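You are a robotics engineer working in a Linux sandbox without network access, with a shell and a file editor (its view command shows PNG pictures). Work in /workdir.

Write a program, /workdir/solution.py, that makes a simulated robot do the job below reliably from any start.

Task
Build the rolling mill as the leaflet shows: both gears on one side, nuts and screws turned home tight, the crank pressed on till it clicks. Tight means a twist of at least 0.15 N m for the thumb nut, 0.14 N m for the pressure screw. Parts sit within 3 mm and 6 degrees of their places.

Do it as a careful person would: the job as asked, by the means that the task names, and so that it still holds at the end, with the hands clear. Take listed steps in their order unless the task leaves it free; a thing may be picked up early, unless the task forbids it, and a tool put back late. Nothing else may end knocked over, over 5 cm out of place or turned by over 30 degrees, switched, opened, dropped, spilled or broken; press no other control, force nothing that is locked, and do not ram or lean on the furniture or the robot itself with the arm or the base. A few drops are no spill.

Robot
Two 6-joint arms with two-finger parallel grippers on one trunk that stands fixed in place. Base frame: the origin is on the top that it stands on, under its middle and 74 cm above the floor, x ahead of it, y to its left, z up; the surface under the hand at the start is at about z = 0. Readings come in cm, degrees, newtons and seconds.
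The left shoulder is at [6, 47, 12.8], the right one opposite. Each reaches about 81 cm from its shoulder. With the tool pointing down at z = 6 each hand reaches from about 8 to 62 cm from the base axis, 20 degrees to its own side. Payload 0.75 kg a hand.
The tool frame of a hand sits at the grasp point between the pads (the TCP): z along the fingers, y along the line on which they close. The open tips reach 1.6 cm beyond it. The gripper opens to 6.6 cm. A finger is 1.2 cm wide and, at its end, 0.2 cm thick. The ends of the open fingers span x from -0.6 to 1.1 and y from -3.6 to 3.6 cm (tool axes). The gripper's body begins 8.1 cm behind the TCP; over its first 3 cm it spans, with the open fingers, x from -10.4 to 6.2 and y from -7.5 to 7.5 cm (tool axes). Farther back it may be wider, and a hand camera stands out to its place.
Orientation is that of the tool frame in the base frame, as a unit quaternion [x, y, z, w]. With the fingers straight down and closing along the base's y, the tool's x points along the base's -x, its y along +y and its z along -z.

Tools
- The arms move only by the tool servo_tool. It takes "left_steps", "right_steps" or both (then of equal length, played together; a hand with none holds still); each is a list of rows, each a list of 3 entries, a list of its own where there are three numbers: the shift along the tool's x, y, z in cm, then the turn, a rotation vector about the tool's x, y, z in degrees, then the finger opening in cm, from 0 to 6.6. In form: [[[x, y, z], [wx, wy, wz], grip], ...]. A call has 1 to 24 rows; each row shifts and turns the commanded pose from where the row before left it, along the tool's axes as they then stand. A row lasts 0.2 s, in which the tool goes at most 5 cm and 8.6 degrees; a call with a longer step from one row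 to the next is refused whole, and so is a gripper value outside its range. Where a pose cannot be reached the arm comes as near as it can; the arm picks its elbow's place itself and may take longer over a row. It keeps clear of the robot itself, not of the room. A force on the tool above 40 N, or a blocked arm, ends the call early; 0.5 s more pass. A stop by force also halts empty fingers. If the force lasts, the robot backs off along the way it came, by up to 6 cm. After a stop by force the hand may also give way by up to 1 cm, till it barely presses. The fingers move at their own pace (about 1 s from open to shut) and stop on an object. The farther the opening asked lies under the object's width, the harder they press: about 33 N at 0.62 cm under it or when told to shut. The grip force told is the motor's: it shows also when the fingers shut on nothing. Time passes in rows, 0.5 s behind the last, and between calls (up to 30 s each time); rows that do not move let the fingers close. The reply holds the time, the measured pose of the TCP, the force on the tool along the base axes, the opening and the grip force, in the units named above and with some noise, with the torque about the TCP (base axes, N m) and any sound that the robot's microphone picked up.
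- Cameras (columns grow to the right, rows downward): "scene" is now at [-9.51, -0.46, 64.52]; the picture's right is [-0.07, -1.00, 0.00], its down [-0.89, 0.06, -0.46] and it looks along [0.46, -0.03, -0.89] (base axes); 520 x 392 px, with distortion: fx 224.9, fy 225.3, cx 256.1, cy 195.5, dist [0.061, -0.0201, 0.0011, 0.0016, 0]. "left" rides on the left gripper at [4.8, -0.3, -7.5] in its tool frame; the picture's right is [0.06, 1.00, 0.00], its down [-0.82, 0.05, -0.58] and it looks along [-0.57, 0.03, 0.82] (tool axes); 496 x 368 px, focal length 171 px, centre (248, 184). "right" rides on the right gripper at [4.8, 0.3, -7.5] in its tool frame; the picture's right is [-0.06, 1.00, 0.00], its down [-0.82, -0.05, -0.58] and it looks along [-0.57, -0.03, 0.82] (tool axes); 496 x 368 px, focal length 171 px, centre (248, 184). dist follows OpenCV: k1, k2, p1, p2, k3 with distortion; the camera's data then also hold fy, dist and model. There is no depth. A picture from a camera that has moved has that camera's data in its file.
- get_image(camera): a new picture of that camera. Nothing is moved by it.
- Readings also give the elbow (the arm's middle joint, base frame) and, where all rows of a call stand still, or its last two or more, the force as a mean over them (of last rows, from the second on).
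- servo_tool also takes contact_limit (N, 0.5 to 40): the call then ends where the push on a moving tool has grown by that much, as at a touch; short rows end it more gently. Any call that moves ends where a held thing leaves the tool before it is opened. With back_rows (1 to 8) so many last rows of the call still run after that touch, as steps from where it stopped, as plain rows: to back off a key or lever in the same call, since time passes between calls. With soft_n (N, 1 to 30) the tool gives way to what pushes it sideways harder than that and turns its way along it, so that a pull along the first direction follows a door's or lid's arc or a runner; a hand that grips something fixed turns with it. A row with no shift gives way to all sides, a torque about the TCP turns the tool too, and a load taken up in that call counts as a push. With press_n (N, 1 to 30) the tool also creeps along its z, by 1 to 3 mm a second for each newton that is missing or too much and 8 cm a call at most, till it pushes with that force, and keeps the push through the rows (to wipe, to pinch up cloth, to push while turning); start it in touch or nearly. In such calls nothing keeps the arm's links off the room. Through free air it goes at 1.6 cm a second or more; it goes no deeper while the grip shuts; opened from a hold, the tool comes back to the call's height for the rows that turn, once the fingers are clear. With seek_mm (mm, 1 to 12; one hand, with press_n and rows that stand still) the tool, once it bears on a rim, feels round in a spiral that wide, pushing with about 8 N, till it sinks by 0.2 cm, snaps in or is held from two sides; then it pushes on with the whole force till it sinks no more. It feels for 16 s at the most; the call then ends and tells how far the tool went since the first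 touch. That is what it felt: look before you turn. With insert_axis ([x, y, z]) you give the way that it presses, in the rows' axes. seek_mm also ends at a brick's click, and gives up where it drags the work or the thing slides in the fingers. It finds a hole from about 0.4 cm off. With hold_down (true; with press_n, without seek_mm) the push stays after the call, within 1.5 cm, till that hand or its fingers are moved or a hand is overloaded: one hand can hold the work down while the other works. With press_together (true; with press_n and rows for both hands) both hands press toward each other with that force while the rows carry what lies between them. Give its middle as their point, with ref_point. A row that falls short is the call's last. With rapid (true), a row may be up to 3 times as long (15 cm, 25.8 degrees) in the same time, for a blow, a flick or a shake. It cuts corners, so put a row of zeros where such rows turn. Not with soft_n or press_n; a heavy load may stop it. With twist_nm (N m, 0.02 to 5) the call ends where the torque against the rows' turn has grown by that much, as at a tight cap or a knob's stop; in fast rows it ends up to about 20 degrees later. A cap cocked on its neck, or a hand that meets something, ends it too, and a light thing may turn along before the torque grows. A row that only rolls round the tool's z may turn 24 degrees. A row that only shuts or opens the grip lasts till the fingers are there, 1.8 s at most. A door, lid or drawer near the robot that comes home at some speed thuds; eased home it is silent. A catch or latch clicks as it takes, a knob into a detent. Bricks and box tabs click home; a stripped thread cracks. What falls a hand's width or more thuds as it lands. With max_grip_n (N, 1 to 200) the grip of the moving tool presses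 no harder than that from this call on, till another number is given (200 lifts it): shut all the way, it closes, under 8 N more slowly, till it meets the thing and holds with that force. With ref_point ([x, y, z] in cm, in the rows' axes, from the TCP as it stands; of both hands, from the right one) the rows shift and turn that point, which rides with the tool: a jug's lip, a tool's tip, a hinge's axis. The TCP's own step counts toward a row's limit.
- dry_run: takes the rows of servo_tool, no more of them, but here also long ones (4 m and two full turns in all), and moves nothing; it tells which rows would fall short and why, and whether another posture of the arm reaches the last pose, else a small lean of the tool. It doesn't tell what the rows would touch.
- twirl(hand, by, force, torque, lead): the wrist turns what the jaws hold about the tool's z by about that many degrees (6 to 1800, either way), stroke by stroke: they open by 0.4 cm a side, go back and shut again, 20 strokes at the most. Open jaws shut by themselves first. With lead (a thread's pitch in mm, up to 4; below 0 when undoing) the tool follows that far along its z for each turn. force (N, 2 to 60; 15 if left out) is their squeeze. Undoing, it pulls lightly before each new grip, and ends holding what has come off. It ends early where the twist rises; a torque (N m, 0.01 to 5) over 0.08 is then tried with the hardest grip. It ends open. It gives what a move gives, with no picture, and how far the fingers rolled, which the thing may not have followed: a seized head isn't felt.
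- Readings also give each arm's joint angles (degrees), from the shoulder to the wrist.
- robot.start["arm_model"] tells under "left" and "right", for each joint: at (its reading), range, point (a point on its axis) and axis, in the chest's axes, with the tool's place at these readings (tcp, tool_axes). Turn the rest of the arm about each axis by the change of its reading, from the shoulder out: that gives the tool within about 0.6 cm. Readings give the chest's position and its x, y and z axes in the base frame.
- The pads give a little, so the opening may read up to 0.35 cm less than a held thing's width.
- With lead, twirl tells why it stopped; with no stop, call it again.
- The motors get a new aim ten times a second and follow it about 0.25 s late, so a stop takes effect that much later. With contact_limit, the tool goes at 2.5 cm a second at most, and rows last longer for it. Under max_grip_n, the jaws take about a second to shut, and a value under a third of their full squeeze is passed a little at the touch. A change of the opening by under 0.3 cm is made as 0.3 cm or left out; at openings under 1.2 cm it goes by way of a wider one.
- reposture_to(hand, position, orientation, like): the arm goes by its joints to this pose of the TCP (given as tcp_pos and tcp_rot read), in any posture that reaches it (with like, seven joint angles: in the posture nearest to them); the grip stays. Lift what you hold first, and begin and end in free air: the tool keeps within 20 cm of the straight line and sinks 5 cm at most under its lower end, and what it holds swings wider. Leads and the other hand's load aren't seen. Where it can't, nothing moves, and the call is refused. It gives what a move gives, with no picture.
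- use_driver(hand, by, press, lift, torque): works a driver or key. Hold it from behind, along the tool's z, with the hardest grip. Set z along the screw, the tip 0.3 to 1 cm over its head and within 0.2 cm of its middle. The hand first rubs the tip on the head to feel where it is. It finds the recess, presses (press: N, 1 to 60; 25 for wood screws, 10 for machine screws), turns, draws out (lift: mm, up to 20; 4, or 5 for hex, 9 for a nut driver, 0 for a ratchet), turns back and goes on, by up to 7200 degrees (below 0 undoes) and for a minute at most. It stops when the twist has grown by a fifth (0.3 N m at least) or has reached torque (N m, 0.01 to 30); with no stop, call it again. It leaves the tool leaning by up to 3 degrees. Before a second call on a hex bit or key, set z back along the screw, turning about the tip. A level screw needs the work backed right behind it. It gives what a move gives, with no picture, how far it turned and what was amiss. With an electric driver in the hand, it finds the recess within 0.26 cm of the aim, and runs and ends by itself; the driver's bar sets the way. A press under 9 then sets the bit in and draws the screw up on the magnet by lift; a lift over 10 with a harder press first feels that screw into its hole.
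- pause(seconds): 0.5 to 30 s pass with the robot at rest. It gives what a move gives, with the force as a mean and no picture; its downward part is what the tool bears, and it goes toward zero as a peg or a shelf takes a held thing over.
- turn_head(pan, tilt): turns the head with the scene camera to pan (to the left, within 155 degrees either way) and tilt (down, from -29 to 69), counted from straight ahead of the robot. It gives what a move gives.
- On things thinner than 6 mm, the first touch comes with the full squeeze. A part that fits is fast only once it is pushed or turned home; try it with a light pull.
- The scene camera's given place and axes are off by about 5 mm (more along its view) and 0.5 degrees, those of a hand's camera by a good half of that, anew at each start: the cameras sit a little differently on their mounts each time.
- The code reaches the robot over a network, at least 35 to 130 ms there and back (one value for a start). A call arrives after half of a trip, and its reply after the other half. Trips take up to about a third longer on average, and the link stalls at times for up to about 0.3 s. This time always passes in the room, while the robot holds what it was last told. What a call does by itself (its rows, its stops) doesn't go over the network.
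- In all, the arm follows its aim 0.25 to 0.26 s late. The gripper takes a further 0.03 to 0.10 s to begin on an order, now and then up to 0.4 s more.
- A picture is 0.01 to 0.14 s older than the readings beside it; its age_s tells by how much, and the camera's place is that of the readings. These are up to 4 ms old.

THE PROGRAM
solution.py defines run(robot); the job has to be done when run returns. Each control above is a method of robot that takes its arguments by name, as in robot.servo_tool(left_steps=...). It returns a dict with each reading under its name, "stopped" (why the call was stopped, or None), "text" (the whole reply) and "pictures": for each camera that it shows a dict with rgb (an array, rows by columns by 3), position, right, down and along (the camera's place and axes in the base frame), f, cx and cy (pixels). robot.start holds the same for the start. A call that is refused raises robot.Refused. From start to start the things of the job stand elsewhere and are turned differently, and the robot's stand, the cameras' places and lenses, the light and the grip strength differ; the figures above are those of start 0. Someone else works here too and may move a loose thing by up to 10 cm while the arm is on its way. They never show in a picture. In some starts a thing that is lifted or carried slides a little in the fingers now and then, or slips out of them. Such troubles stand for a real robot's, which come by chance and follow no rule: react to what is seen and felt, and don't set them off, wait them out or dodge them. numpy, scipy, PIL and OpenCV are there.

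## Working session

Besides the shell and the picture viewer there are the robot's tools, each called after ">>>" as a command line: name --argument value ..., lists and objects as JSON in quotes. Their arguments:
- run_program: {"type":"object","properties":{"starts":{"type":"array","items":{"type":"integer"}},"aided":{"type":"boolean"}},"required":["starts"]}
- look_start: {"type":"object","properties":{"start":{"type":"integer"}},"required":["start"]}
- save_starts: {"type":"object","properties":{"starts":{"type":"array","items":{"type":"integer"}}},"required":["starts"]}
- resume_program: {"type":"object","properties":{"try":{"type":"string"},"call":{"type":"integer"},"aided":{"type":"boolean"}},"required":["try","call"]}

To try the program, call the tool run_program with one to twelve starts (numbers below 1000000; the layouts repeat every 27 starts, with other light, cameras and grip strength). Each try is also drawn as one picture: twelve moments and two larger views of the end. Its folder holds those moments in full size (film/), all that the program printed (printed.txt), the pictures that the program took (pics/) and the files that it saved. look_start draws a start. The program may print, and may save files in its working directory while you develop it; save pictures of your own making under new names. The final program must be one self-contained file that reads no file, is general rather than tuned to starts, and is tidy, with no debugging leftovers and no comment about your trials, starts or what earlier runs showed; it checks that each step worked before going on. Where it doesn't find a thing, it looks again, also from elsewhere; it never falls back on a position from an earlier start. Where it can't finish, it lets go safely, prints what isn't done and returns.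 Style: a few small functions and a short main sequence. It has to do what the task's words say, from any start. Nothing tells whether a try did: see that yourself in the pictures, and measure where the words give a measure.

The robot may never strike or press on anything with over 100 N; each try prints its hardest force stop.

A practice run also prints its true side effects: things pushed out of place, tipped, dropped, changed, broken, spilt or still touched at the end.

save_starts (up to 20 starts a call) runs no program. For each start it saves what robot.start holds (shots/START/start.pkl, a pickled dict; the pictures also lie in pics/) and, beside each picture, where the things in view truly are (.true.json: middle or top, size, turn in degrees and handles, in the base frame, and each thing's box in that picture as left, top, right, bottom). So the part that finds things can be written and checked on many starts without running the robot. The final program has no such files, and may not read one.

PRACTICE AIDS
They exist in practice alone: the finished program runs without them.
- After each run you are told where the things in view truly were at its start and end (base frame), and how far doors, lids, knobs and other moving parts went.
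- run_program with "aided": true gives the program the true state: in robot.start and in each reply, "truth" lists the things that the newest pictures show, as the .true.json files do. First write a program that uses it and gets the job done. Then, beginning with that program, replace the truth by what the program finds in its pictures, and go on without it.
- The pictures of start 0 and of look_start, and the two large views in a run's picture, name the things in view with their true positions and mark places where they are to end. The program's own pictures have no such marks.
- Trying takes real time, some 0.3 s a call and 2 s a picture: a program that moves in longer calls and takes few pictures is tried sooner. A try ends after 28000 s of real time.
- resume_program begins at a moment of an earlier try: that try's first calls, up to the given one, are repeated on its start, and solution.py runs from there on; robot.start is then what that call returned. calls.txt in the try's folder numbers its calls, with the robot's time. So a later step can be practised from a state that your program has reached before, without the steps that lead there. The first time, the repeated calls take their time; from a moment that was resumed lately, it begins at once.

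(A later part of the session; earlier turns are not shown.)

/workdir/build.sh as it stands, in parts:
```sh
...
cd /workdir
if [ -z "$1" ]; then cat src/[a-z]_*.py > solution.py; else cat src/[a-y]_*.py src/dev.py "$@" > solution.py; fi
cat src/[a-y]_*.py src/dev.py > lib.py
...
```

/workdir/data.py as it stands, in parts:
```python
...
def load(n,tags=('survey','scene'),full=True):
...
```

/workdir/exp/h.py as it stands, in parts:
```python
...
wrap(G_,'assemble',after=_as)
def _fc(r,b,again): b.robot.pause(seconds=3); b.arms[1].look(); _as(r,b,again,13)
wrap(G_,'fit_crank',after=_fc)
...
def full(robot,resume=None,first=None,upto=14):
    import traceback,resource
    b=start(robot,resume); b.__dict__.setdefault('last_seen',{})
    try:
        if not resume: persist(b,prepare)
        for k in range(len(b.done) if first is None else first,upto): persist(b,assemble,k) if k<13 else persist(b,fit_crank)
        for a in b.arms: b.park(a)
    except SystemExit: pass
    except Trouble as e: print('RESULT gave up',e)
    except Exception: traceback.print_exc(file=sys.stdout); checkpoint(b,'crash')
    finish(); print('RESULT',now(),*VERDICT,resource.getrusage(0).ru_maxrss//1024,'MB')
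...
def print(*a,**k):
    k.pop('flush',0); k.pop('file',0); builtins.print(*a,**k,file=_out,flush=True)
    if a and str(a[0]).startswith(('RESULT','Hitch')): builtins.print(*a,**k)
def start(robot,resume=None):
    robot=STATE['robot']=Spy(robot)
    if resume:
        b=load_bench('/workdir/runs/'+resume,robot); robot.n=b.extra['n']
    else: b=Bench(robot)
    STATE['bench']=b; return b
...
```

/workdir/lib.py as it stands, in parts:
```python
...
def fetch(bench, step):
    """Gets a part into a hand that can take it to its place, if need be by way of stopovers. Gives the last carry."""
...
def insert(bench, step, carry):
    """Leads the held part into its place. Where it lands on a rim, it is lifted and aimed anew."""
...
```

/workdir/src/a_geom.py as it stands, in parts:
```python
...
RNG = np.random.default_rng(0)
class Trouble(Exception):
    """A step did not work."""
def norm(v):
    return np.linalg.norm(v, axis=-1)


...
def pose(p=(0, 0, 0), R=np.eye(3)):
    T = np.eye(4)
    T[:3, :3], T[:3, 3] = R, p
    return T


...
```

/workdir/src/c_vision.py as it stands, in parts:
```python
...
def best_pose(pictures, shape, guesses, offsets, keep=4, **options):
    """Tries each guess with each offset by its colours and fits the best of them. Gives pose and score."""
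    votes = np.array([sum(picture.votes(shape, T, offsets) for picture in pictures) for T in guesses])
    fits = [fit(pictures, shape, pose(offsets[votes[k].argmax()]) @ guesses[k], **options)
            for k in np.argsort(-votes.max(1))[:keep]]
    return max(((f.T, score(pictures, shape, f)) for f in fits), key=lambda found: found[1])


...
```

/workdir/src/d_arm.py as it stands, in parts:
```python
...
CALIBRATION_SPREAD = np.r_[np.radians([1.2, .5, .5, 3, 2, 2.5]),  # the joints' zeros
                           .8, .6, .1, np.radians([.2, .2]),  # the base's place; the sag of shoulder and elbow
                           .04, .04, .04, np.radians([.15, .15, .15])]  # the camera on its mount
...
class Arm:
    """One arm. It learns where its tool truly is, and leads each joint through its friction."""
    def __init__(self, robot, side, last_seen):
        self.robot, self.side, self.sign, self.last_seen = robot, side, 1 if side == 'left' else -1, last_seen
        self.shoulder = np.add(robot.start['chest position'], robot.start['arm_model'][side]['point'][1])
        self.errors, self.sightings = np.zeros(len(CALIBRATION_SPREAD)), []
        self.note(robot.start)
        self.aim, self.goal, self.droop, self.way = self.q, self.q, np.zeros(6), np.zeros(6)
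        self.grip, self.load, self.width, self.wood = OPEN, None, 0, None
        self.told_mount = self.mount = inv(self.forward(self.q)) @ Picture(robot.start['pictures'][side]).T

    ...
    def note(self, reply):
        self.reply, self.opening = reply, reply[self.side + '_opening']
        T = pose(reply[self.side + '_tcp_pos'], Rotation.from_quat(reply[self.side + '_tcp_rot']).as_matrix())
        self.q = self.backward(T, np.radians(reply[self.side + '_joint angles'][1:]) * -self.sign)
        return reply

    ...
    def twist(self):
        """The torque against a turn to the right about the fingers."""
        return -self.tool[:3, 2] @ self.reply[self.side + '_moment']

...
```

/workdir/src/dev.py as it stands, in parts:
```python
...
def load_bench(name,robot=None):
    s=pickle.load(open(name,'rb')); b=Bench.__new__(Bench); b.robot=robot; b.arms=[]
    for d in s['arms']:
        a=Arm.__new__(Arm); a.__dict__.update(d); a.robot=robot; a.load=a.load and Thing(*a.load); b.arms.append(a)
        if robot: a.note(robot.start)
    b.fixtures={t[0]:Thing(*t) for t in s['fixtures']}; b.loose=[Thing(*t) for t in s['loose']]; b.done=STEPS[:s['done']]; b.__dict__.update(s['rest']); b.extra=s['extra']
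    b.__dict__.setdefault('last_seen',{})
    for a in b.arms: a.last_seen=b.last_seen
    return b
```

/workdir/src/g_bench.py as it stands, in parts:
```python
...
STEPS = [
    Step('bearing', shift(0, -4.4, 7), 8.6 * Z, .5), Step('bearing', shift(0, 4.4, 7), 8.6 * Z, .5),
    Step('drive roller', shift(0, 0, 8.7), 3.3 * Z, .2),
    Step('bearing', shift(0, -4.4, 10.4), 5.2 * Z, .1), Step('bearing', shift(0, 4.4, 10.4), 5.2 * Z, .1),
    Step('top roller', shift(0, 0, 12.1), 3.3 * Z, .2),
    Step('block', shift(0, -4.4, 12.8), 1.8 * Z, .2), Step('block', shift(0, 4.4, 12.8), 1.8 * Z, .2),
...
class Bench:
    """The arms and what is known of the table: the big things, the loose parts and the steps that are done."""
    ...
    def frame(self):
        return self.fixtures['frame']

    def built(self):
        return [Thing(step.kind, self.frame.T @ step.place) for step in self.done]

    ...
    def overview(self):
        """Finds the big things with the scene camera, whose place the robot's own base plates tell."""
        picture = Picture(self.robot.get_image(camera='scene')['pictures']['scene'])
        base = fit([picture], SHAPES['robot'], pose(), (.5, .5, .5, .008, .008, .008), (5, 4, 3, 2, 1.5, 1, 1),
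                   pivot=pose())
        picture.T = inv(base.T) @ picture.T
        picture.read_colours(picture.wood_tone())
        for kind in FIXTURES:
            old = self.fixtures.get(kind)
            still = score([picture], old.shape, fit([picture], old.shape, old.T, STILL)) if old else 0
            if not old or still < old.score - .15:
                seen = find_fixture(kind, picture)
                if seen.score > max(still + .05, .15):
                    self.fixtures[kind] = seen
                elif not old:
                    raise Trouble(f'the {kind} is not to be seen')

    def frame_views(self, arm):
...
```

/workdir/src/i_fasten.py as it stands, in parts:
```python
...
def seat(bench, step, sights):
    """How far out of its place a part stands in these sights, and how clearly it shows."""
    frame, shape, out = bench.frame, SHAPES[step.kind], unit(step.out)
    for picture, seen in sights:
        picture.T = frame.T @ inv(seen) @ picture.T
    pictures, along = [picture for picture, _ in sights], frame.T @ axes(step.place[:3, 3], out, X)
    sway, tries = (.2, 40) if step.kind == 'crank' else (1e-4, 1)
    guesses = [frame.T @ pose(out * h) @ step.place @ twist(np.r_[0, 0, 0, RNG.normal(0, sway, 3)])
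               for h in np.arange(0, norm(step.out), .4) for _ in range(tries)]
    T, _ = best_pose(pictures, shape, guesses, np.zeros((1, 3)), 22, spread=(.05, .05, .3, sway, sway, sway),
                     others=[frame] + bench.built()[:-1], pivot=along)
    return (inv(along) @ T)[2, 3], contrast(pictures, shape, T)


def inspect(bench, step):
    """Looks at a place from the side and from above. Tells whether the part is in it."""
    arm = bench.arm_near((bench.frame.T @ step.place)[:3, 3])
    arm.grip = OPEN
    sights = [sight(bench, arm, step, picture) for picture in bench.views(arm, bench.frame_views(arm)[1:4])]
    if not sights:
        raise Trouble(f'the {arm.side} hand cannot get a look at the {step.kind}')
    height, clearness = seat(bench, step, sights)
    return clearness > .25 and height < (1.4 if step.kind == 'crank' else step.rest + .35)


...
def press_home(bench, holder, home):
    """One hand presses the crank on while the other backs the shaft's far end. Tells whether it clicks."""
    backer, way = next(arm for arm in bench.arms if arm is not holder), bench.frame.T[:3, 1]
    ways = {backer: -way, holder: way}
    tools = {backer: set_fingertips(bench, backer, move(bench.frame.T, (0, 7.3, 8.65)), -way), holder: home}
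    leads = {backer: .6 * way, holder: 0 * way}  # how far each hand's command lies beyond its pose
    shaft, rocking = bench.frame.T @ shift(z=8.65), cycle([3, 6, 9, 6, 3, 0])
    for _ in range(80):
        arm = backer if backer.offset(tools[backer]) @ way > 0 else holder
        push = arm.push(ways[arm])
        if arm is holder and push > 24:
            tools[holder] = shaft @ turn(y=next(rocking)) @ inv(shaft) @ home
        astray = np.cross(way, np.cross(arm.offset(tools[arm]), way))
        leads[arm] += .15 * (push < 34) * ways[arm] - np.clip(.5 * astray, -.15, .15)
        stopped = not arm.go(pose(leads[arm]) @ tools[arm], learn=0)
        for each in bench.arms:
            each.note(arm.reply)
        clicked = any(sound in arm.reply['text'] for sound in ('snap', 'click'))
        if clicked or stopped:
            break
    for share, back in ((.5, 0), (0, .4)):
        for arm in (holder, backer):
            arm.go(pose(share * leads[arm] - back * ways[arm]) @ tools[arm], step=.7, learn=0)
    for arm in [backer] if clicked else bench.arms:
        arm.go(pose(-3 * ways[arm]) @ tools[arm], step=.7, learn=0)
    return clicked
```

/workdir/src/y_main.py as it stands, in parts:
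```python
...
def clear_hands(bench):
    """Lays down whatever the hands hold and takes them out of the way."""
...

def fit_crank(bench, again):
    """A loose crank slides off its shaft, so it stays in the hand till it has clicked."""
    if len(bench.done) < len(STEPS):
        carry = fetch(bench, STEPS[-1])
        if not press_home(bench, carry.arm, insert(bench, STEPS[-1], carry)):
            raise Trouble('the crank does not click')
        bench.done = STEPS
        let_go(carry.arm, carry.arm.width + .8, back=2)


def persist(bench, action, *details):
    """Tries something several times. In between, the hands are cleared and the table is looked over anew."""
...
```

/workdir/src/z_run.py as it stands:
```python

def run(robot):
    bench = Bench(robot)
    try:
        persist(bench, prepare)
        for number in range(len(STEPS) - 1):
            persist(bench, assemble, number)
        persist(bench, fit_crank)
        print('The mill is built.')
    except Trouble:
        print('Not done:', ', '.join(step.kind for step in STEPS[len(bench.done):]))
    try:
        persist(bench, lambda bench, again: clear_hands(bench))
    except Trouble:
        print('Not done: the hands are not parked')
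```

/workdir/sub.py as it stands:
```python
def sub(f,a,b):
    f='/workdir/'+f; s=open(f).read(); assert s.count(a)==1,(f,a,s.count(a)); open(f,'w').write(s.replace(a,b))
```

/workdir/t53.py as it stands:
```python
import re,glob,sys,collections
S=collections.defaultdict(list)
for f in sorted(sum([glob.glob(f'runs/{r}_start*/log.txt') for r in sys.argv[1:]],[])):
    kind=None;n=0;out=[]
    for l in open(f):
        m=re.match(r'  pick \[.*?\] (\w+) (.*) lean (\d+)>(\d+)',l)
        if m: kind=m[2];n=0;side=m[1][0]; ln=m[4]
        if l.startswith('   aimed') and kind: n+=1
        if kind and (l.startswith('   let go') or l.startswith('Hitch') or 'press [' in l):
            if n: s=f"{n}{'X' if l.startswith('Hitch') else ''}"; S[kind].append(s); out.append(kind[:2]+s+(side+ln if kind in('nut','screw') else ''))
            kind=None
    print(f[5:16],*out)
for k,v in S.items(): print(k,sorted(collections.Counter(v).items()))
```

```bash
cd /workdir; python3 -c "
import pickle; s=pickle.load(open('shots/0/start.pkl','rb')); print(list(s)); print(s.get('text'))" | cut -c1-600; cat > ed.py <<'EOF'
from sub import sub
f='src/d_arm.py'
sub(f,"""        self.errors, self.sightings = np.zeros(len(CALIBRATION_SPREAD)), []
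""","""        self.errors, self.sightings, self.clicked = np.zeros(len(CALIBRATION_SPREAD)), [], False
""")
sub(f,"""        self.reply, self.opening = reply, reply[self.side + '_opening']
""","""        self.reply, self.opening = reply, reply[self.side + '_opening']
        self.clicked |= any(sound in reply['text'].partition('heard:')[2] for sound in ('snap', 'click'))
""")
f='src/i_fasten.py'
sub(f,"""        clicked = any(sound in arm.reply['text'] for sound in ('snap', 'click'))
        if clicked or stopped:
""","""        if holder.clicked or stopped:
""")
sub(f,"""    for arm in [backer] if clicked else bench.arms:""","""    for arm in [backer] if holder.clicked else bench.arms:""")
sub(f,"""    return clicked
""","""    return holder.clicked
""")
sub(f,"""    sway, tries = (.2, 40) if step.kind == 'crank' else (1e-4, 1)
    guesses = [frame.T @ pose(out * h) @ step.place @ twist(np.r_[0, 0, 0, RNG.normal(0, sway, 3)])
               for h in np.arange(0, norm(step.out), .4) for _ in range(tries)]
    T, _ = best_pose(pictures, shape, guesses, np.zeros((1, 3)), 22, spread=(.05, .05, .3, sway, sway, sway),
""","""    guesses = [frame.T @ pose(out * h) @ step.place for h in np.arange(0, norm(step.out), .4)]
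    T, _ = best_pose(pictures, shape, guesses, np.zeros((1, 3)), len(guesses), spread=(.05, .05, .3, 1e-4, 1e-4, 1e-4),
""")
sub(f,"height < (1.4 if step.kind == 'crank' else step.rest + .35)","height < step.rest + .35")
sub('src/g_bench.py',"""                elif not old:
                    raise""","""                elif not old:
                    self.robot.turn_head(pan=RNG.uniform(-15, 15), tilt=RNG.uniform(55, 68))
                    raise""")
f='src/y_main.py'
sub(f,"""def fit_crank(bench, again):
""","""def fit_crank(bench, again, number):
""")
sub(f,"""    if len(bench.done) < len(STEPS):
        carry = fetch(bench, STEPS[-1])
        if not press_home(bench, carry.arm, insert(bench, STEPS[-1], carry)):
            raise Trouble('the crank does not click')
        bench.done = STEPS
""","""    if len(bench.done) == number:
        carry = fetch(bench, STEPS[number])
        carry.arm.clicked = False
        if not press_home(bench, carry.arm, insert(bench, STEPS[number], carry)):
            raise Trouble('the crank does not click')
        bench.done = STEPS[:number + 1]
""")
open('/workdir/src/z_run.py','w').write('''

def run(robot):
    bench, to_do = Bench(robot), [step.kind for step in STEPS]
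    try:
        persist(bench, prepare)
        for number, step in enumerate(STEPS):
            persist(bench, fit_crank if step.kind == 'crank' else assemble, number)
            to_do.pop(0)
        print('The mill is built.')
    except Trouble:
        print('Not done:', ', '.join(to_do))
    finally:
        withdraw(bench)
''')
s=open('/workdir/'+f).read()
s+='''

def withdraw(bench):
    """Leaves the hands empty and clear of the work."""
    for _ in range(4):
        try:
            return clear_hands(bench)
        except (Trouble, bench.robot.Refused) as trouble:
            print('Hitch:', trouble)
    print('Not done: the hands are not parked')
'''
open('/workdir/'+f,'w').write(s)
f='exp/h.py'
sub(f,"def _fc(r,b,again):","def _fc(r,b,again,k):")
sub(f,"persist(b,assemble,k) if k<13 else persist(b,fit_crank)","persist(b,assemble if k<13 else fit_crank,k)")
sub('src/dev.py',"a=Arm.__new__(Arm); a.__dict__.update(d);","a=Arm.__new__(Arm); a.clicked=False; a.__dict__.update(d);")
EOF
python3 ed.py && ./build.sh exp/h.py exp/full.py; awk 'length>120 {print FILENAME": "FNR": "length}' src/[a-z]_*.py; export OMP_NUM_THREADS=1 OPENBLAS_NUM_THREADS=1; (timeout 560 python3 t28.py "[6,10,12,14,18]" > v/t28b.txt 2>&1 &) ; timeout 560 python3 t28.py "[1,3,5,7,9]" > v/t28.txt 2>&1; cat v/t28.txt v/t28b.txt
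```

```text
['stopped', 'text', 't', 'left_tcp_pos', 'left_tcp_rot', 'left_force', 'left_moment', 'left_opening', 'left_grip_force', 'left_joint angles', 'left_elbow', 'right_tcp_pos', 'right_tcp_rot', 'right_force', 'right_moment', 'right_opening', 'right_grip_force', 'right_joint angles', 'right_elbow', 'chest position', 'chest axes', 'head pan, tilt', 'pictures', 'arm_model']
t: 0.0
left_tcp_pos: [39.51, 47.09, 20.31]
left_tcp_rot: [0.0, 1.0, 0.0, -0.008]
left_force: [-0.1, 0.0, -0.7]
left_moment: [-0.02, 0.01, -0.01]
left_opening: 6.6
left_grip_force: 0.1
left_joint angles: [-0.1, -3.8, 0.0, 99.3, 0.0, 85.4, -0.2]
left_elbow: [10.0, 47.0, 43.12]
right_tcp_pos: [26.01, -32.84, 36.59]
right_tcp_rot: [0.0, 1.0, -0.003, -0.005]
right_force: [-0.7, -0.6, 0.1]
right_moment: [0.0, -0.01, 0.06]
right_opening: 6.6
right_grip_force: 0.0
right_joint angles: [35.3, -15.3, 0.0, 79.0, 0.0, 117.0, 35.3]
right_elbow: [4.19, -48.21, 43.3]
chest position: [0.01, -0.01, 12.81]
chest axes: [[1.0, 0.0, 0.0], [0.0, 1.0, 0.0], [0.0, 0.0, 1.0]]
head pan, tilt: [-4.0, 62.8]
1 |be R1>0:0.4 |be R10>10:0.7 L0>0:0.3 |dr L2>0:0.9 |be R0>0:0.5 |be R10>10:0.8 L0>0:0.3 |to L1>0:0.3 |bl R0>0:0.7 |bl R1>0:1.3 L0>0:0.6 |br L10>10:0.7 |nu R9>10:1.2 |nu R20>20:2.9 [10s] |sc R7>5:7.1 R40>50:5.6 [43s] |sc R39>40:4.3 [23s] |cr R20>30:2.3 800
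3 |be R1>0:0.4 |be R14>10:1.1 L0>0:0.4 |dr L3>0:0.9 |be R3>0:0.5 |be R23>20:1.7 L0>0:0.2 |to L7>0:0.4 |bl R4>0:0.7 |bl R1>0:2.8 L0>0:0.6 |br L1>0:1.5 |nu R10>10:1.2 |nu R3>0:1.5 L0>0:1.0 [15s] |sc R17>20:1.1 |sc R32>60:6.9 [39s] |cr R10>30:2.8 785
5 |be R1>0:0.4 |be L16>10:4.9 L0>0:0.2 [10s] |dr L5>0:1.0 |be R2>0:0.6 |be R26>10:3.6 L0>0:0.2 |to L3>0:0.3 |bl R1>0:0.7 |bl OUTr10 @30,-8 R11>30:2.5 L10>10:0.8 [13s] |br L10>10:0.7 |nu R4>0:1.5 |nu R1>0:1.7 L0>0:1.2 [34s] |sc R17>20:1.0 |sc R1>0:6.1 R40>50:5.7 [50s] |cr R19>30:2.2 922
7 |be R1>0:0.3 |be L21>0:1.3 |dr L5>0:1.0 |be R1>0:0.4 |be R10>10:0.8 L0>0:0.3 |to L6>0:0.5 |bl R1>0:0.7 |bl R1>0:1.3 L0>0:0.7 |br L0>0:0.9 |nu R8>10:1.2 |nu R19>20:3.0 [8s] |sc R16>20:1.0 |sc R25>50:4.7 [33s] |cr R19>30:2.2 707
6 |be R1>0:0.3 |be L17>0:0.8 |dr L3>0:1.0 |be R4>0:0.4 |be R20>20:1.4 L0>0:0.3 |to L7>0:0.5 |bl R1>0:0.8 |bl R18>30:3.8 L0>0:0.6 |br L1>0:1.0 |nu R10>10:1.2 |nu R18>20:3.3 [20s] |sc R37>50:7.5 [24s] |sc R33>60:7.0 [44s] |cr R20>30:2.3 710
10 |be R1>0:0.4 |be R10>10:0.6 L0>0:0.3 |dr L7>0:1.1 |be R1>0:0.6 |be OUTr10 @32,-20 R40>50:16.0 L10>10:0.5 [17s] |to L1>0:0.3 |bl R1>0:0.7 |bl R1>0:1.3 L0>0:0.7 |br L0>0:0.9 |nu R8>10:1.2 |nu R0>0:1.4 L0>0:1.0 [21s] |sc R17>20:1.0 |sc R41>50:5.7 [37s] |cr R20>30:2.3 819
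12 |be R0>0:0.5 |be R10>10:1.2 L0>0:0.4 [9s] |dr L4>0:1.0 |be R3>0:0.5 |be R21>20:1.3 L0>0:0.2 |to L7>0:0.4 |bl R2>0:0.7 |bl R11>10:1.4 L0>0:0.6 |br L1>0:1.6 |nu R6>10:1.1 |nu L17>20:4.0 [22s] |sc R21>20:7.7 L40>50:5.6 [61s] |sc R10>10:6.1 L40>50:5.6 [64s] |cr R18>30:2.2 913
```

```bash
cd /workdir; pkill -f t28.py; cp -r src old/src_051
```

```text
(no output)
```

>>> run_program --starts '[54,55,56,58,65,67,69,71]' --aided true

```text
start 54: the program ran to its end; ended at 2246 s after 1256 calls; force stops 0; side effects: none; picture: runs/051_start54/film.png
truly, at the start (base frame, cm): bronze bearing middle [3.0, -18.0, 2.5], turned 123.0 degrees; bronze bearing middle [5.0, -23.0, 2.5], turned -90.0 degrees; bronze bearing middle [3.8, -28.0, 2.5], turned 127.0 degrees; bronze bearing middle [11.8, -16.2, 2.5], turned -90.0 degrees; pressure block middle [11.8, -23.0, 1.9], turned -90.0 degrees; pressure block middle [11.8, -29.8, 1.9], turned -90.0 degrees; drive roller middle [6.4, 23.2, 2.9], turned -76.0 degrees; top roller middle [12.9, 24.2, 2.9], turned -77.0 degrees; mill bridge middle [23.6, 32.9, 1.7], turned -148.0 degrees; thumb nut middle [19.2, -11.2, 0.7], turned 139.0 degrees; pressure screw middle [24.2, -12.4, 2.3], turned 168.0 degrees; thumb nut middle [17.9, -21.0, 1.5], turned 90.0 degrees; pressure screw middle [23.9, -17.8, 2.3], turned 145.0 degrees; mill crank middle [21.5, -29.2, 2.0], turned 0.0 degrees; fittings board middle [14.5, -23.0, 1.5], turned -90.0 degrees; rolling mill leaflet middle [46.7, 14.4, 13.3], turned -76.0 degrees
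truly, at the end (base frame, cm): bronze bearing middle [17.5, -2.4, 8.7], turned 90.0 degrees; bronze bearing middle [17.5, -2.4, 12.2], turned -90.0 degrees; bronze bearing middle [17.5, 6.4, 12.2], turned 90.0 degrees; pressure block middle [17.5, -2.4, 14.0], turned -90.0 degrees; pressure block middle [17.5, 6.4, 14.0], turned 90.0 degrees; drive roller middle [17.5, 1.6, 8.6], turned -180.0 degrees; top roller middle [17.5, 2.7, 12.0], turned -2.0 degrees; mill bridge middle [17.6, 2.0, 16.5], turned 90.0 degrees; thumb nut middle [14.9, 6.4, 17.7], turned -151.0 degrees; pressure screw middle [17.6, -2.4, 18.1], turned -113.0 degrees; thumb nut middle [20.1, -2.4, 17.7], turned 85.0 degrees; pressure screw middle [17.6, 6.4, 18.1], turned -104.0 degrees; mill crank middle [18.0, -8.0, 5.6], turned 0.0 degrees; roller board middle [14.8, 23.5, 1.6], turned -90.0 degrees; fittings board middle [14.5, -23.0, 1.5], turned -90.0 degrees; rolling mill leaflet middle [46.7, 14.4, 13.3], turned -76.0 degrees
Hitch: the bearing has turned in the fingers
Hitch: the fingers miss the block
RESULT [1256 t2246 cpu337] be be dr be (h) be to bl (h) bl br nu nu sc sc cr 333 MB

start 55: the program ran to its end; ended at 2347 s after 1320 calls; force stops 0; side effects: none; picture: runs/051_start55/film.png
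truly, at the start (base frame, cm): bronze bearing middle [11.3, -17.2, 2.5], turned 66.0 degrees; bronze bearing middle [4.2, -23.7, 2.5], turned -89.0 degrees; bronze bearing middle [2.7, -33.0, 2.5], turned -32.0 degrees; bronze bearing middle [16.0, -11.2, 1.7], turned 96.0 degrees; pressure block middle [11.0, -23.6, 1.9], turned -89.0 degrees; pressure block middle [11.1, -30.4, 1.9], turned -89.0 degrees; drive roller middle [5.9, 21.8, 2.9], turned -62.0 degrees; top roller middle [12.4, 22.0, 2.9], turned -67.0 degrees; mill bridge middle [21.3, 20.4, 1.7], turned -96.0 degrees; thumb nut middle [17.0, -16.0, 1.5], turned 91.0 degrees; pressure screw middle [31.2, -28.7, 1.0], turned 15.0 degrees; thumb nut middle [15.8, -22.9, 1.5], turned 46.0 degrees; pressure screw middle [25.5, -16.0, 2.3], turned 79.0 degrees; mill crank middle [20.8, -29.7, 2.0], turned 1.0 degrees; mill frame middle [17.5, 2.0, 8.9], turned -90.0 degrees; rolling mill leaflet middle [48.0, 4.0, 13.3], turned -70.0 degrees
truly, at the end (base frame, cm): bronze bearing middle [17.5, -2.4, 8.7], turned -90.0 degrees; bronze bearing middle [17.5, -2.4, 12.2], turned -91.0 degrees; pressure block middle [17.5, 6.3, 14.0], turned 90.0 degrees; pressure block middle [17.5, -2.4, 14.0], turned -90.0 degrees; drive roller middle [17.5, 1.6, 8.6], turned -180.0 degrees; top roller middle [17.5, 2.8, 12.0], turned -168.0 degrees; mill bridge middle [17.4, 1.9, 16.5], turned -90.0 degrees; thumb nut middle [20.1, -2.4, 17.7], turned 80.0 degrees; pressure screw middle [17.4, 6.3, 18.1], turned -110.0 degrees; thumb nut middle [14.9, 6.4, 17.7], turned 4.0 degrees; pressure screw middle [17.4, -2.5, 18.1], turned -103.0 degrees; mill crank middle [18.3, -8.0, 5.7], turned 0.0 degrees; fittings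 board middle [13.7, -23.6, 1.5], turned -89.0 degrees; roller board middle [14.4, 21.1, 1.6], turned -96.0 degrees; mill frame middle [17.5, 2.0, 8.9], turned -90.0 degrees; rolling mill leaflet middle [48.0, 4.0, 13.3], turned -70.0 degrees
Hitch: the block has slipped
RESULT [1320 t2347 cpu313] be be dr be be to (h) bl bl br nu nu sc sc cr 333 MB

start 56: the program ran to its end; ended at 1856 s after 1072 calls; force stops 0; side effects: none; picture: runs/051_start56/film.png
truly, at the start (base frame, cm): bronze bearing middle [2.9, -12.8, 2.5], turned 92.0 degrees; bronze bearing middle [5.0, -23.0, 2.5], turned -90.0 degrees; bronze bearing middle [5.7, -32.9, 2.5], turned 96.0 degrees; bronze bearing middle [14.5, -13.7, 2.5], turned -52.0 degrees; pressure block middle [11.8, -23.0, 1.9], turned -90.0 degrees; pressure block middle [11.8, -29.8, 1.9], turned -90.0 degrees; drive roller middle [3.0, 25.7, 2.9], turned -84.0 degrees; top roller middle [9.6, 25.7, 2.9], turned -85.0 degrees; mill bridge middle [20.4, 31.4, 1.7], turned 37.0 degrees; thumb nut middle [24.8, -11.2, 0.7], turned 67.0 degrees; pressure screw middle [24.0, -15.8, 3.8], turned 90.0 degrees; thumb nut middle [17.9, -21.0, 1.5], turned 90.0 degrees; pressure screw middle [24.0, -22.2, 3.8], turned 90.0 degrees; mill crank middle [21.5, -29.2, 2.0], turned 0.0 degrees; mill frame middle [17.5, 2.0, 8.9], turned -90.0 degrees; rolling mill leaflet middle [45.5, -4.7, 13.3], turned -104.0 degrees
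truly, at the end (base frame, cm): bronze bearing middle [17.5, -2.4, 12.2], turned 90.0 degrees; bronze bearing middle [17.5, -2.4, 8.7], turned -90.0 degrees; pressure block middle [17.5, -2.4, 14.0], turned -90.0 degrees; pressure block middle [17.5, 6.4, 14.0], turned -90.0 degrees; drive roller middle [17.5, 1.6, 8.6], turned -180.0 degrees; top roller middle [17.5, 2.8, 12.0], turned -17.0 degrees; mill bridge middle [17.6, 1.9, 16.5], turned -90.0 degrees; thumb nut middle [20.1, -2.4, 17.7], turned 25.0 degrees; pressure screw middle [17.6, -2.5, 18.1], turned 73.0 degrees; thumb nut middle [14.9, 6.4, 17.7], turned 143.0 degrees; pressure screw middle [17.6, 6.3, 18.1], turned 74.0 degrees; mill crank middle [18.0, -8.0, 5.6], turned 0.0 degrees; fittings board middle [14.5, -23.0, 1.5], turned -90.0 degrees; roller board middle [11.4, 24.7, 1.6], turned -98.0 degrees; rolling mill leaflet middle [45.5, -4.7, 13.3], turned -104.0 degrees; mill frame middle [17.5, 2.0, 8.9], turned -90.0 degrees
RESULT [1072 t1856 cpu207] be be dr be be to bl bl br nu nu sc sc cr 326 MB

start 58: the program ran to its end; ended at 2143 s after 1240 calls; force stops 0; side effects: none; picture: runs/051_start58/film.png
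truly, at the start (base frame, cm): bronze bearing middle [4.2, -14.5, 2.5], turned -13.0 degrees; bronze bearing middle [6.4, -24.7, 2.5], turned -161.0 degrees; bronze bearing middle [2.5, -31.6, 2.5], turned 32.0 degrees; bronze bearing middle [11.8, -17.8, 2.5], turned -93.0 degrees; pressure block middle [11.5, -24.6, 1.9], turned -93.0 degrees; pressure block middle [12.5, -34.1, 1.9], turned -135.0 degrees; drive roller middle [1.3, 24.9, 2.9], turned -50.0 degrees; top roller middle [7.7, 26.5, 2.9], turned -55.0 degrees; mill bridge middle [16.7, 26.7, 1.7], turned -84.0 degrees; thumb nut middle [26.6, -11.6, 0.7], turned -8.0 degrees; pressure screw middle [24.0, -17.9, 3.8], turned 87.0 degrees; thumb nut middle [17.7, -22.8, 1.5], turned 87.0 degrees; pressure screw middle [23.7, -24.3, 3.8], turned 87.0 degrees; mill crank middle [20.9, -31.2, 2.0], turned -3.0 degrees; fittings board middle [14.2, -24.7, 1.5], turned -93.0 degrees; roller board middle [9.8, 26.0, 1.6], turned -84.0 degrees
truly, at the end (base frame, cm): bronze bearing middle [17.5, -2.4, 8.7], turned -90.0 degrees; bronze bearing middle [17.5, -2.4, 12.2], turned 90.0 degrees; bronze bearing middle [17.5, 6.4, 12.2], turned -90.0 degrees; pressure block middle [17.5, -2.4, 14.0], turned -90.0 degrees; pressure block middle [17.5, 6.4, 14.0], turned 90.0 degrees; drive roller middle [17.5, 1.6, 8.6], turned -180.0 degrees; top roller middle [17.5, 2.8, 12.0], turned -72.0 degrees; mill bridge middle [17.6, 2.0, 16.5], turned -90.0 degrees; thumb nut middle [20.1, -2.4, 17.7], turned -23.0 degrees; pressure screw middle [17.6, -2.4, 18.1], turned 120.0 degrees; thumb nut middle [14.9, 6.4, 17.7], turned 41.0 degrees; pressure screw middle [17.6, 6.4, 18.1], turned 147.0 degrees; mill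 crank middle [18.2, -8.0, 5.7], turned 0.0 degrees; fittings board middle [14.2, -24.7, 1.5], turned -93.0 degrees; roller board middle [9.8, 26.0, 1.6], turned -84.0 degrees; mill frame middle [17.5, 2.0, 8.9], turned -90.0 degrees
Hitch: the block is not where it was
RESULT [1240 t2143 cpu241] be be dr be be to bl (h) bl br nu nu sc sc cr 320 MB

start 65: the program ran to its end; ended at 1904 s after 1074 calls; force stops 0; side effects: none; picture: runs/051_start65/film.png
truly, at the start (base frame, cm): bronze bearing middle [2.7, -12.0, 2.4], turned 38.0 degrees; bronze bearing middle [5.0, -23.4, 2.5], turned -93.0 degrees; bronze bearing middle [4.8, -32.7, 2.5], turned -105.0 degrees; bronze bearing middle [10.2, -14.6, 2.5], turned -112.0 degrees; pressure block middle [11.8, -23.8, 1.9], turned -93.0 degrees; pressure block middle [12.3, -33.1, 1.9], turned 101.0 degrees; drive roller middle [1.9, 22.8, 2.9], turned -22.0 degrees; top roller middle [8.4, 23.8, 2.9], turned -34.0 degrees; mill bridge middle [18.1, 19.2, 1.7], turned 97.0 degrees; thumb nut middle [18.0, -11.0, 0.7], turned 89.0 degrees; pressure screw middle [24.4, -17.4, 3.8], turned 87.0 degrees; thumb nut middle [17.1, -23.1, 1.5], turned -72.0 degrees; pressure screw middle [24.0, -23.8, 3.8], turned 87.0 degrees; mill crank middle [21.1, -30.7, 2.0], turned -3.0 degrees; fittings board middle [14.5, -24.0, 1.5], turned -93.0 degrees; roller board middle [10.4, 23.1, 1.6], turned -90.0 degrees
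truly, at the end (base frame, cm): bronze bearing middle [17.5, -2.4, 12.2], turned 90.0 degrees; bronze bearing middle [17.5, 6.4, 12.2], turned 90.0 degrees; bronze bearing middle [17.5, -2.4, 8.7], turned 90.0 degrees; pressure block middle [17.5, -2.4, 14.0], turned -90.0 degrees; pressure block middle [17.5, 6.4, 14.0], turned 90.0 degrees; drive roller middle [17.5, 1.6, 8.6], turned -180.0 degrees; top roller middle [17.5, 2.6, 12.0], turned -128.0 degrees; mill bridge middle [17.6, 1.9, 16.5], turned 90.0 degrees; thumb nut middle [14.9, 6.4, 17.7], turned 79.0 degrees; pressure screw middle [17.5, -2.5, 18.1], turned 59.0 degrees; thumb nut middle [20.1, -2.4, 17.7], turned -105.0 degrees; pressure screw middle [17.6, 6.3, 18.1], turned 67.0 degrees; mill crank middle [17.9, -8.0, 5.6], turned 0.0 degrees; fittings board middle [14.4, -24.1, 1.5], turned -93.0 degrees; roller board middle [10.4, 23.1, 1.6], turned -90.0 degrees; rolling mill leaflet middle [46.9, 9.8, 13.3], turned -105.0 degrees
RESULT [1074 t1904 cpu230] be be dr be be to bl bl br nu nu sc sc cr 324 MB

start 67: the program ran to its end; ended at 1789 s after 1054 calls; force stops 0; side effects: none; picture: runs/051_start67/film.png
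truly, at the start (base frame, cm): bronze bearing middle [3.4, -14.8, 2.5], turned 139.0 degrees; bronze bearing middle [6.5, -23.8, 2.5], turned -92.0 degrees; bronze bearing middle [6.2, -30.5, 2.5], turned -92.0 degrees; bronze bearing middle [18.3, -16.4, 2.5], turned -152.0 degrees; pressure block middle [12.0, -25.7, 1.9], turned 87.0 degrees; pressure block middle [14.6, -36.2, 1.3], turned -165.0 degrees; drive roller middle [3.5, 19.8, 2.9], turned -58.0 degrees; top roller middle [9.8, 21.7, 2.9], turned -60.0 degrees; mill bridge middle [18.3, 25.5, 1.7], turned 90.0 degrees; thumb nut middle [8.6, -11.6, 0.7], turned -6.0 degrees; pressure screw middle [25.7, -17.2, 3.8], turned 88.0 degrees; thumb nut middle [19.4, -22.2, 1.5], turned 88.0 degrees; pressure screw middle [25.5, -23.6, 3.8], turned 88.0 degrees; mill crank middle [22.8, -30.6, 2.0], turned -2.0 degrees; fittings board middle [16.0, -24.1, 1.5], turned -92.0 degrees
truly, at the end (base frame, cm): bronze bearing middle [17.5, -2.4, 8.7], turned 90.0 degrees; bronze bearing middle [17.5, -2.4, 12.2], turned 90.0 degrees; pressure block middle [17.5, -2.4, 14.0], turned 90.0 degrees; pressure block middle [17.5, 6.4, 14.0], turned 90.0 degrees; drive roller middle [17.5, 1.6, 8.6], turned -180.0 degrees; top roller middle [17.5, 2.8, 12.0], turned -140.0 degrees; mill bridge middle [17.5, 2.0, 16.5], turned 90.0 degrees; thumb nut middle [20.1, -2.4, 17.7], turned -47.0 degrees; pressure screw middle [17.5, -2.4, 18.1], turned 72.0 degrees; thumb nut middle [14.9, 6.4, 17.7], turned 142.0 degrees; pressure screw middle [17.5, 6.4, 18.1], turned 74.0 degrees; mill crank middle [18.1, -8.0, 5.7], turned 0.0 degrees; fittings board middle [16.0, -24.1, 1.5], turned -92.0 degrees; roller board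 middle [11.9, 21.3, 1.6], turned -82.0 degrees; rolling mill leaflet middle [46.4, 5.3, 13.3], turned -102.0 degrees; mill frame middle [17.5, 2.0, 8.9], turned -90.0 degrees
RESULT [1054 t1789 cpu207] be be dr be be to bl bl br nu nu sc sc cr 339 MB

start 69: the program ran to its end; ended at 2263 s after 1236 calls; force stops 0; side effects: none; picture: runs/051_start69/film.png
truly, at the start (base frame, cm): bronze bearing middle [5.8, -20.1, 2.5], turned 179.0 degrees; bronze bearing middle [4.8, -26.1, 2.5], turned -103.0 degrees; bronze bearing middle [18.3, -22.3, 2.5], turned 69.0 degrees; bronze bearing middle [23.9, -10.6, 2.1], turned 103.0 degrees; pressure block middle [11.8, -23.0, 1.9], turned -90.0 degrees; pressure block middle [11.8, -29.8, 1.9], turned -90.0 degrees; drive roller middle [6.5, 23.7, 2.9], turned -57.0 degrees; top roller middle [13.0, 24.6, 2.9], turned -61.0 degrees; mill bridge middle [22.0, 23.8, 1.7], turned -91.0 degrees; thumb nut middle [16.1, -14.1, 1.5], turned 9.0 degrees; pressure screw middle [25.8, -16.2, 2.3], turned 64.0 degrees; thumb nut middle [2.7, -34.9, 1.1], turned 4.0 degrees; pressure screw middle [24.0, -22.2, 3.8], turned 90.0 degrees; mill crank middle [21.5, -29.2, 2.0], turned 0.0 degrees; fittings board middle [14.5, -23.0, 1.5], turned -90.0 degrees; rolling mill leaflet middle [46.7, 0.8, 13.3], turned -97.0 degrees
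truly, at the end (base frame, cm): bronze bearing middle [17.5, -2.4, 8.7], turned 90.0 degrees; bronze bearing middle [17.5, -2.4, 12.2], turned 90.0 degrees; pressure block middle [17.5, -2.4, 14.0], turned -90.0 degrees; pressure block middle [17.5, 6.4, 14.0], turned 90.0 degrees; drive roller middle [17.5, 1.6, 8.6], turned -180.0 degrees; top roller middle [17.5, 2.7, 12.0], turned -4.0 degrees; mill bridge middle [17.5, 2.1, 16.5], turned -90.0 degrees; thumb nut middle [20.1, -2.4, 17.7], turned 1.0 degrees; pressure screw middle [17.5, 6.5, 18.1], turned -68.0 degrees; thumb nut middle [14.9, 6.4, 17.7], turned 8.0 degrees; pressure screw middle [17.5, -2.3, 18.1], turned 60.0 degrees; mill crank middle [18.0, -8.0, 5.6], turned 0.0 degrees; roller board middle [15.0, 23.8, 1.6], turned -91.0 degrees; fittings board middle [14.5, -23.0, 1.5], turned -90.0 degrees; mill frame middle [17.5, 2.0, 8.9], turned -90.0 degrees; rolling mill leaflet middle [46.7, 0.8, 13.3], turned -97.0 degrees
Hitch: the block is not where it was
Hitch: the screw is not where it was
RESULT [1236 t2263 cpu298] be be dr be be to bl (h) bl br nu nu sc (h) sc cr 324 MB

start 71: the program ran to its end; ended at 2096 s after 1195 calls; force stops 0; side effects: none; picture: runs/051_start71/film.png
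truly, at the start (base frame, cm): bronze bearing middle [8.4, -11.8, 2.4], turned -137.0 degrees; bronze bearing middle [11.1, -28.5, 2.5], turned 93.0 degrees; bronze bearing middle [3.1, -32.4, 2.5], turned 137.0 degrees; bronze bearing middle [0.4, -20.7, 2.2], turned -92.0 degrees; pressure block middle [13.0, -23.7, 1.9], turned 69.0 degrees; pressure block middle [11.7, -35.3, 1.3], turned -155.0 degrees; drive roller middle [3.8, 21.9, 2.9], turned 50.0 degrees; top roller middle [9.7, 24.7, 2.9], turned 39.0 degrees; mill bridge middle [20.7, 19.4, 1.7], turned -161.0 degrees; thumb nut middle [15.8, -17.2, 1.5], turned -154.0 degrees; pressure screw middle [25.4, -12.8, 1.5], turned 113.0 degrees; thumb nut middle [6.3, -21.4, 1.5], turned 112.0 degrees; pressure screw middle [31.4, -24.8, 1.5], turned 111.0 degrees; mill crank middle [21.5, -29.2, 2.0], turned 0.0 degrees; fittings board middle [14.5, -23.0, 1.5], turned -90.0 degrees; rolling mill leaflet middle [47.7, -6.0, 13.3], turned -86.0 degrees
truly, at the end (base frame, cm): bronze bearing middle [17.5, -2.4, 8.7], turned 90.0 degrees; bronze bearing middle [17.5, -2.4, 12.2], turned 90.0 degrees; pressure block middle [17.5, -2.4, 14.0], turned -90.0 degrees; pressure block middle [17.5, 6.4, 14.0], turned 91.0 degrees; drive roller middle [17.5, 1.6, 8.6], turned -180.0 degrees; top roller middle [17.5, 2.8, 12.0], turned -134.0 degrees; mill bridge middle [17.5, 1.9, 16.5], turned 90.0 degrees; thumb nut middle [14.9, 6.4, 17.7], turned 157.0 degrees; pressure screw middle [17.4, -2.5, 18.1], turned -128.0 degrees; thumb nut middle [20.1, -2.4, 17.7], turned 78.0 degrees; pressure screw middle [17.5, 6.3, 18.1], turned -136.0 degrees; mill crank middle [18.2, -8.0, 5.7], turned 0.0 degrees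; fittings board middle [14.5, -23.0, 1.5], turned -90.0 degrees; roller board middle [11.8, 24.6, 1.6], turned -73.0 degrees; rolling mill leaflet middle [47.7, -6.0, 13.3], turned -86.0 degrees; mill frame middle [17.5, 2.0, 8.9], turned -90.0 degrees
RESULT [1195 t2096 cpu270] be be dr be be to bl bl br nu nu sc sc cr 316 MB
```

```bash
cd /workdir; python3 t53.py 051; grep -h snug runs/051*/log.txt | awk '{print $5}' | sort -n | tr '\n' ' '; echo; grep -c WRONG runs/051*/log.txt; for r in 54 55 58 69; do echo "=== $r"; grep -n -B11 -A1 "^Hitch" runs/051_start$r/log.txt | grep -v TROUBLE | cut -c1-190; done
```

```text
051_start54 be1 be1 dr1 be1 be4 to1 bl1 bl1 br1 nu1r0 nu1l0 sc1r40 sc1r40 cr1
051_start55 be2 be1 dr1 be1 be1 to1 bl1 bl1 br1 nu1r10 nu1l0 sc1r40 sc4r40 cr2
051_start56 be1 be1 dr1 be1 be2 to1 bl1 bl1 br1 nu1r0 nu1r20 sc1r20 sc1r20 cr1
051_start58 be3 be1 dr1 be1 be2 to1 bl1 bl1 br4 nu1r10 nu1l0 sc1r20 sc1r20 cr1
051_start65 be2 be1 dr1 be1 be1 to1 bl1 bl1 br2 nu1r0 nu1l0 sc2r20 sc1r20 cr1
051_start67 be1 be1 dr1 be1 be2 to1 bl1 bl1 br1 nu1r10 nu1r20 sc1r20 sc2r20 cr1
051_start69 be1 be1 dr1 be1 be1 to1 bl1 bl1 br1 nu1r10 nu1l0 sc4r20 sc1l60 cr1
051_start71 be1 be1 dr1 be1 be1 to1 bl1 bl1 br1 nu1r0 nu1l0 sc4r30 sc1r50 cr1
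bearing [('1', 25), ('2', 5), ('3', 1), ('4', 1)]
drive roller [('1', 8)]
top roller [('1', 8)]
block [('1', 16)]
bridge [('1', 6), ('2', 1), ('4', 1)]
nut [('1', 16)]
screw [('1', 11), ('2', 2), ('4', 3)]
crank [('1', 7), ('2', 1)]
0.28 0.28 0.31 0.321 0.321 0.34 0.349 0.351 0.359 0.36 0.36 0.36 0.36 0.36 0.369 0.369 0.37 0.37 0.379 0.39 0.391 0.391 0.399 0.4 0.4 0.409 0.41 0.411 0.419 0.42 0.43 0.45 0.451 0.51 
runs/051_start54/log.txt:0
runs/051_start55/log.txt:0
runs/051_start56/log.txt:0
runs/051_start58/log.txt:0
runs/051_start65/log.txt:0
runs/051_start67/log.txt:0
runs/051_start69/log.txt:0
runs/051_start71/log.txt:0
=== 54
91-   load [298 t531 cpu105] moved [ 0.01  0.01 -0.01  0.    0.   -0.  ] est [30.34  0.17  4.75] tilt 0.4 TRUE [30.5, 0.1, 4.9] 0 -103.0
92-   let go [300 t534 cpu105] [ 12.54  -2.03  -0.05   0.18  -0.   167.21] [-0.2, -1.6, 5.7]
93-  examined [317 t568 cpu107] left bearing [30.37  0.02  1.75] up [-0.  0.  1.] 0.61 3
94-  pick [317 t568 cpu107] left bearing lean 0>0 cost 0.5 to [17.45  6.39 10.5 ]
95-   closed [325 t576 cpu107] 2.66 lean 0 off [-0.04 -0.07 -0.05]
96-   load [328 t579 cpu107] moved [-0.08 -0.02 -0.01  0.    0.    0.  ] est [30.43  0.29  4.96] tilt 0.9 TRUE [30.4, 0.1, 5.0] 1 -103.0
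97-   picked [328 t579 cpu107] 2.66 vs plan [-0.09 -0.02  0.04  0.   -0.06  0.  ]
98-   load [333 t591 cpu108] moved [  0.45   0.01  -0.39  -0.   -10.55   0.  ] est [17.62  6.39 18.07] tilt 10.6 TRUE [17.6, 6.3, 18.1] 11 90.0
99-   sight [333 t591 cpu109] top [-0.02  0.03 -0.01 -0.02 -0.1  -0.15]
102:Hitch: the bearing has turned in the fingers
103-== checkpoint trouble [333 t591 cpu109]
--
184-   load [521 t891 cpu137] moved [-0.03 -0.02  0.    0.   -0.    0.  ] est [ 11.65 -30.08   5.8 ] tilt 0.2 TRUE [11.6, -30.0, 5.9] 1 -90.0
185-   picked [521 t891 cpu137] 2.59 vs plan [-0.02 -0.02  0.07  0.   -0.08  0.  ]
186-   load [525 t899 cpu137] moved [-0.  0.  0.  0. -0.  0.] est [30.14  0.1   4.13] tilt 0.3 TRUE [30.3, 0.0, 4.3] 0 35.0
187-   let go [527 t901 cpu137] [ 12.67  -1.91  -0.12  -0.1    0.09 124.86] [1.0, 1.4, 4.8]
188-  examined [545 t935 cpu139] left block [30.44 -0.01  1.1 ] up [ 0. -0.  1.] 0.56 3
189-  pick [545 t935 cpu140] left block lean 0>0 cost 0.7 to [17.45  6.39 13.  ]
190-   closed [553 t948 cpu140] 0.0 lean 0 off [ 0.14  0.11 -0.07]
191-   let go [553 t948 cpu140] [ 13.21  -1.9   -0.03   0.26  -0.1  -54.95] [0.6, -1.2, 2.2]
195:Hitch: the fingers miss the block
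196-== checkpoint trouble [556 t951 cpu140]
=== 55
131-   seat [443 t756 cpu113] top roller 3 h-0.08 c0.48 ([17.5, 2.8, 12.0], -179.0, 90)
132-   JUDGE 0.13 True 
133-   TRUE [17.5, 2.8, 12.0] off 0.13 frame ([17.5, 2.0, 8.9], -90.0, 0)
134-== checkpoint 6 [443 t756 cpu113]
135-  examined [451 t777 cpu115] right block [ 11.14 -23.77   1.93] up [ 0. -0.  1.] 0.67 3
136-  pick [451 t777 cpu115] right block lean 0>0 cost 0.7 to [17.47 -2.4  13.  ]
137-   closed [457 t786 cpu115] 2.6 lean 0 off [ 0.07 -0.02 -0.01]
138-   ! [459 t790 cpu115] servo_tool stopped in row 3 (right hand): the held thing left the tool; the commanded pose is now the measured one stopped in row 3 (right hand): the held thing le
142:Hitch: the block has slipped
143-== checkpoint trouble [459 t790 cpu115]
=== 58
165-  examined [490 t859 cpu126] right block [ 12.46 -34.14   1.9 ] up [0. 0. 1.] 0.57 3
166-  pick [490 t859 cpu128] right block lean 20>20 cost 2.2 to [30.  4.  0.]
167-   ! [497 t878 cpu128] servo_tool None right hand out of reach, approached as far as the arm can: row 3 (row 3: the arm would meet the robot's body; short by 0.5 cm and 0.0 degrees)
168-   closed [498 t878 cpu128] 2.6 lean 20 off [-0.07  0.15  0.45]
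169-   load [501 t881 cpu128] moved [-0.1  -0.02 -0.05 -0.   -0.    0.  ] est [ 12.63 -34.54   5.2 ] tilt 0.3 TRUE [12.6, -34.5, 5.2] 0 -136.0
170-   picked [501 t881 cpu128] 2.6 vs plan [-0.25 -0.02 -0.49 -0.   -0.05  0.  ]
171-   load [507 t892 cpu130] moved [-0.02  0.   -0.05  0.    0.    0.  ] est [29.86  4.06  3.88] tilt 0.2 TRUE [29.9, 3.9, 3.9] 0 -27.0
172-   let go [509 t895 cpu130] [  12.61    2.05   -0.08    0.27    0.01 -117.5 ] [-1.4, -2.1, 5.2]
176:Hitch: the block is not where it was
177-== checkpoint trouble [526 t927 cpu132]
=== 69
129-     push [408 t737 cpu112] [-0.    0.    1.65] [ 0.01 -0.03  1.92] [0.2, -0.2, 1.2]
130-     push [409 t738 cpu112] [0. 0. 1.] [0.03 0.02 1.3 ] [0.5, 1.1, 1.2]
131-     push [410 t739 cpu112] [-0.  -0.   0.1] [0.04 0.04 0.4 ] [0.1, 0.1, 1.4]
132-   let go [410 t739 cpu112] [ 0.04 -4.36 13.2  -0.28 -0.21  0.3 ] [0.1, 0.1, 1.4]
133-   seat [420 t754 cpu114] block 3 h0.07 c0.63 ([17.5, -2.4, 14.0], -90.0, 0)
134-   JUDGE 0.10 True 
135-   TRUE [17.5, -2.4, 14.0] off 0.10 frame ([17.5, 2.0, 8.9], -90.0, 0)
136-== checkpoint 7 [420 t754 cpu114]
140:Hitch: the block is not where it was
141-== checkpoint trouble [427 t771 cpu116]
--
311-== checkpoint 12 [1001 t1804 cpu216]
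312-  examined [1009 t1821 cpu217] right screw [ 25.62 -16.15   2.44] up [ 1. -0. -0.] 0.44 3
313-  pick [1009 t1821 cpu241] right screw lean 5>20 cost 8.0 to [31.87  9.    1.51]
314-   closed [1015 t1854 cpu242] 1.16 lean 5 off [ 0.07 -0.01 -0.03]
315-   load [1018 t1856 cpu242] moved [ 0.09 -0.1   0.05 -0.89 -0.92 -0.2 ] est [ 25.52 -16.41   6.29] tilt 89.1 TRUE [25.5, -16.3, 6.2] 90 148.0
316-   picked [1018 t1856 cpu242] 1.16 vs plan [ 0.03 -0.06  0.05 -0.89 -0.92 -0.25]
317-   load [1022 t1863 cpu242] moved [ 0.02 -0.07 -0.02 -0.71 -0.24 -0.34] est [32.17  6.18  4.65] tilt 89.9 TRUE [32.0, 6.3, 4.5] 91 -175.0
318-   let go [1024 t1866 cpu242] [ 14.4    7.09   1.66  88.71 -21.52  25.7 ] [-1.1, -0.4, 4.9]
322:Hitch: the screw is not where it was
323-== checkpoint trouble [1038 t1897 cpu244]
```

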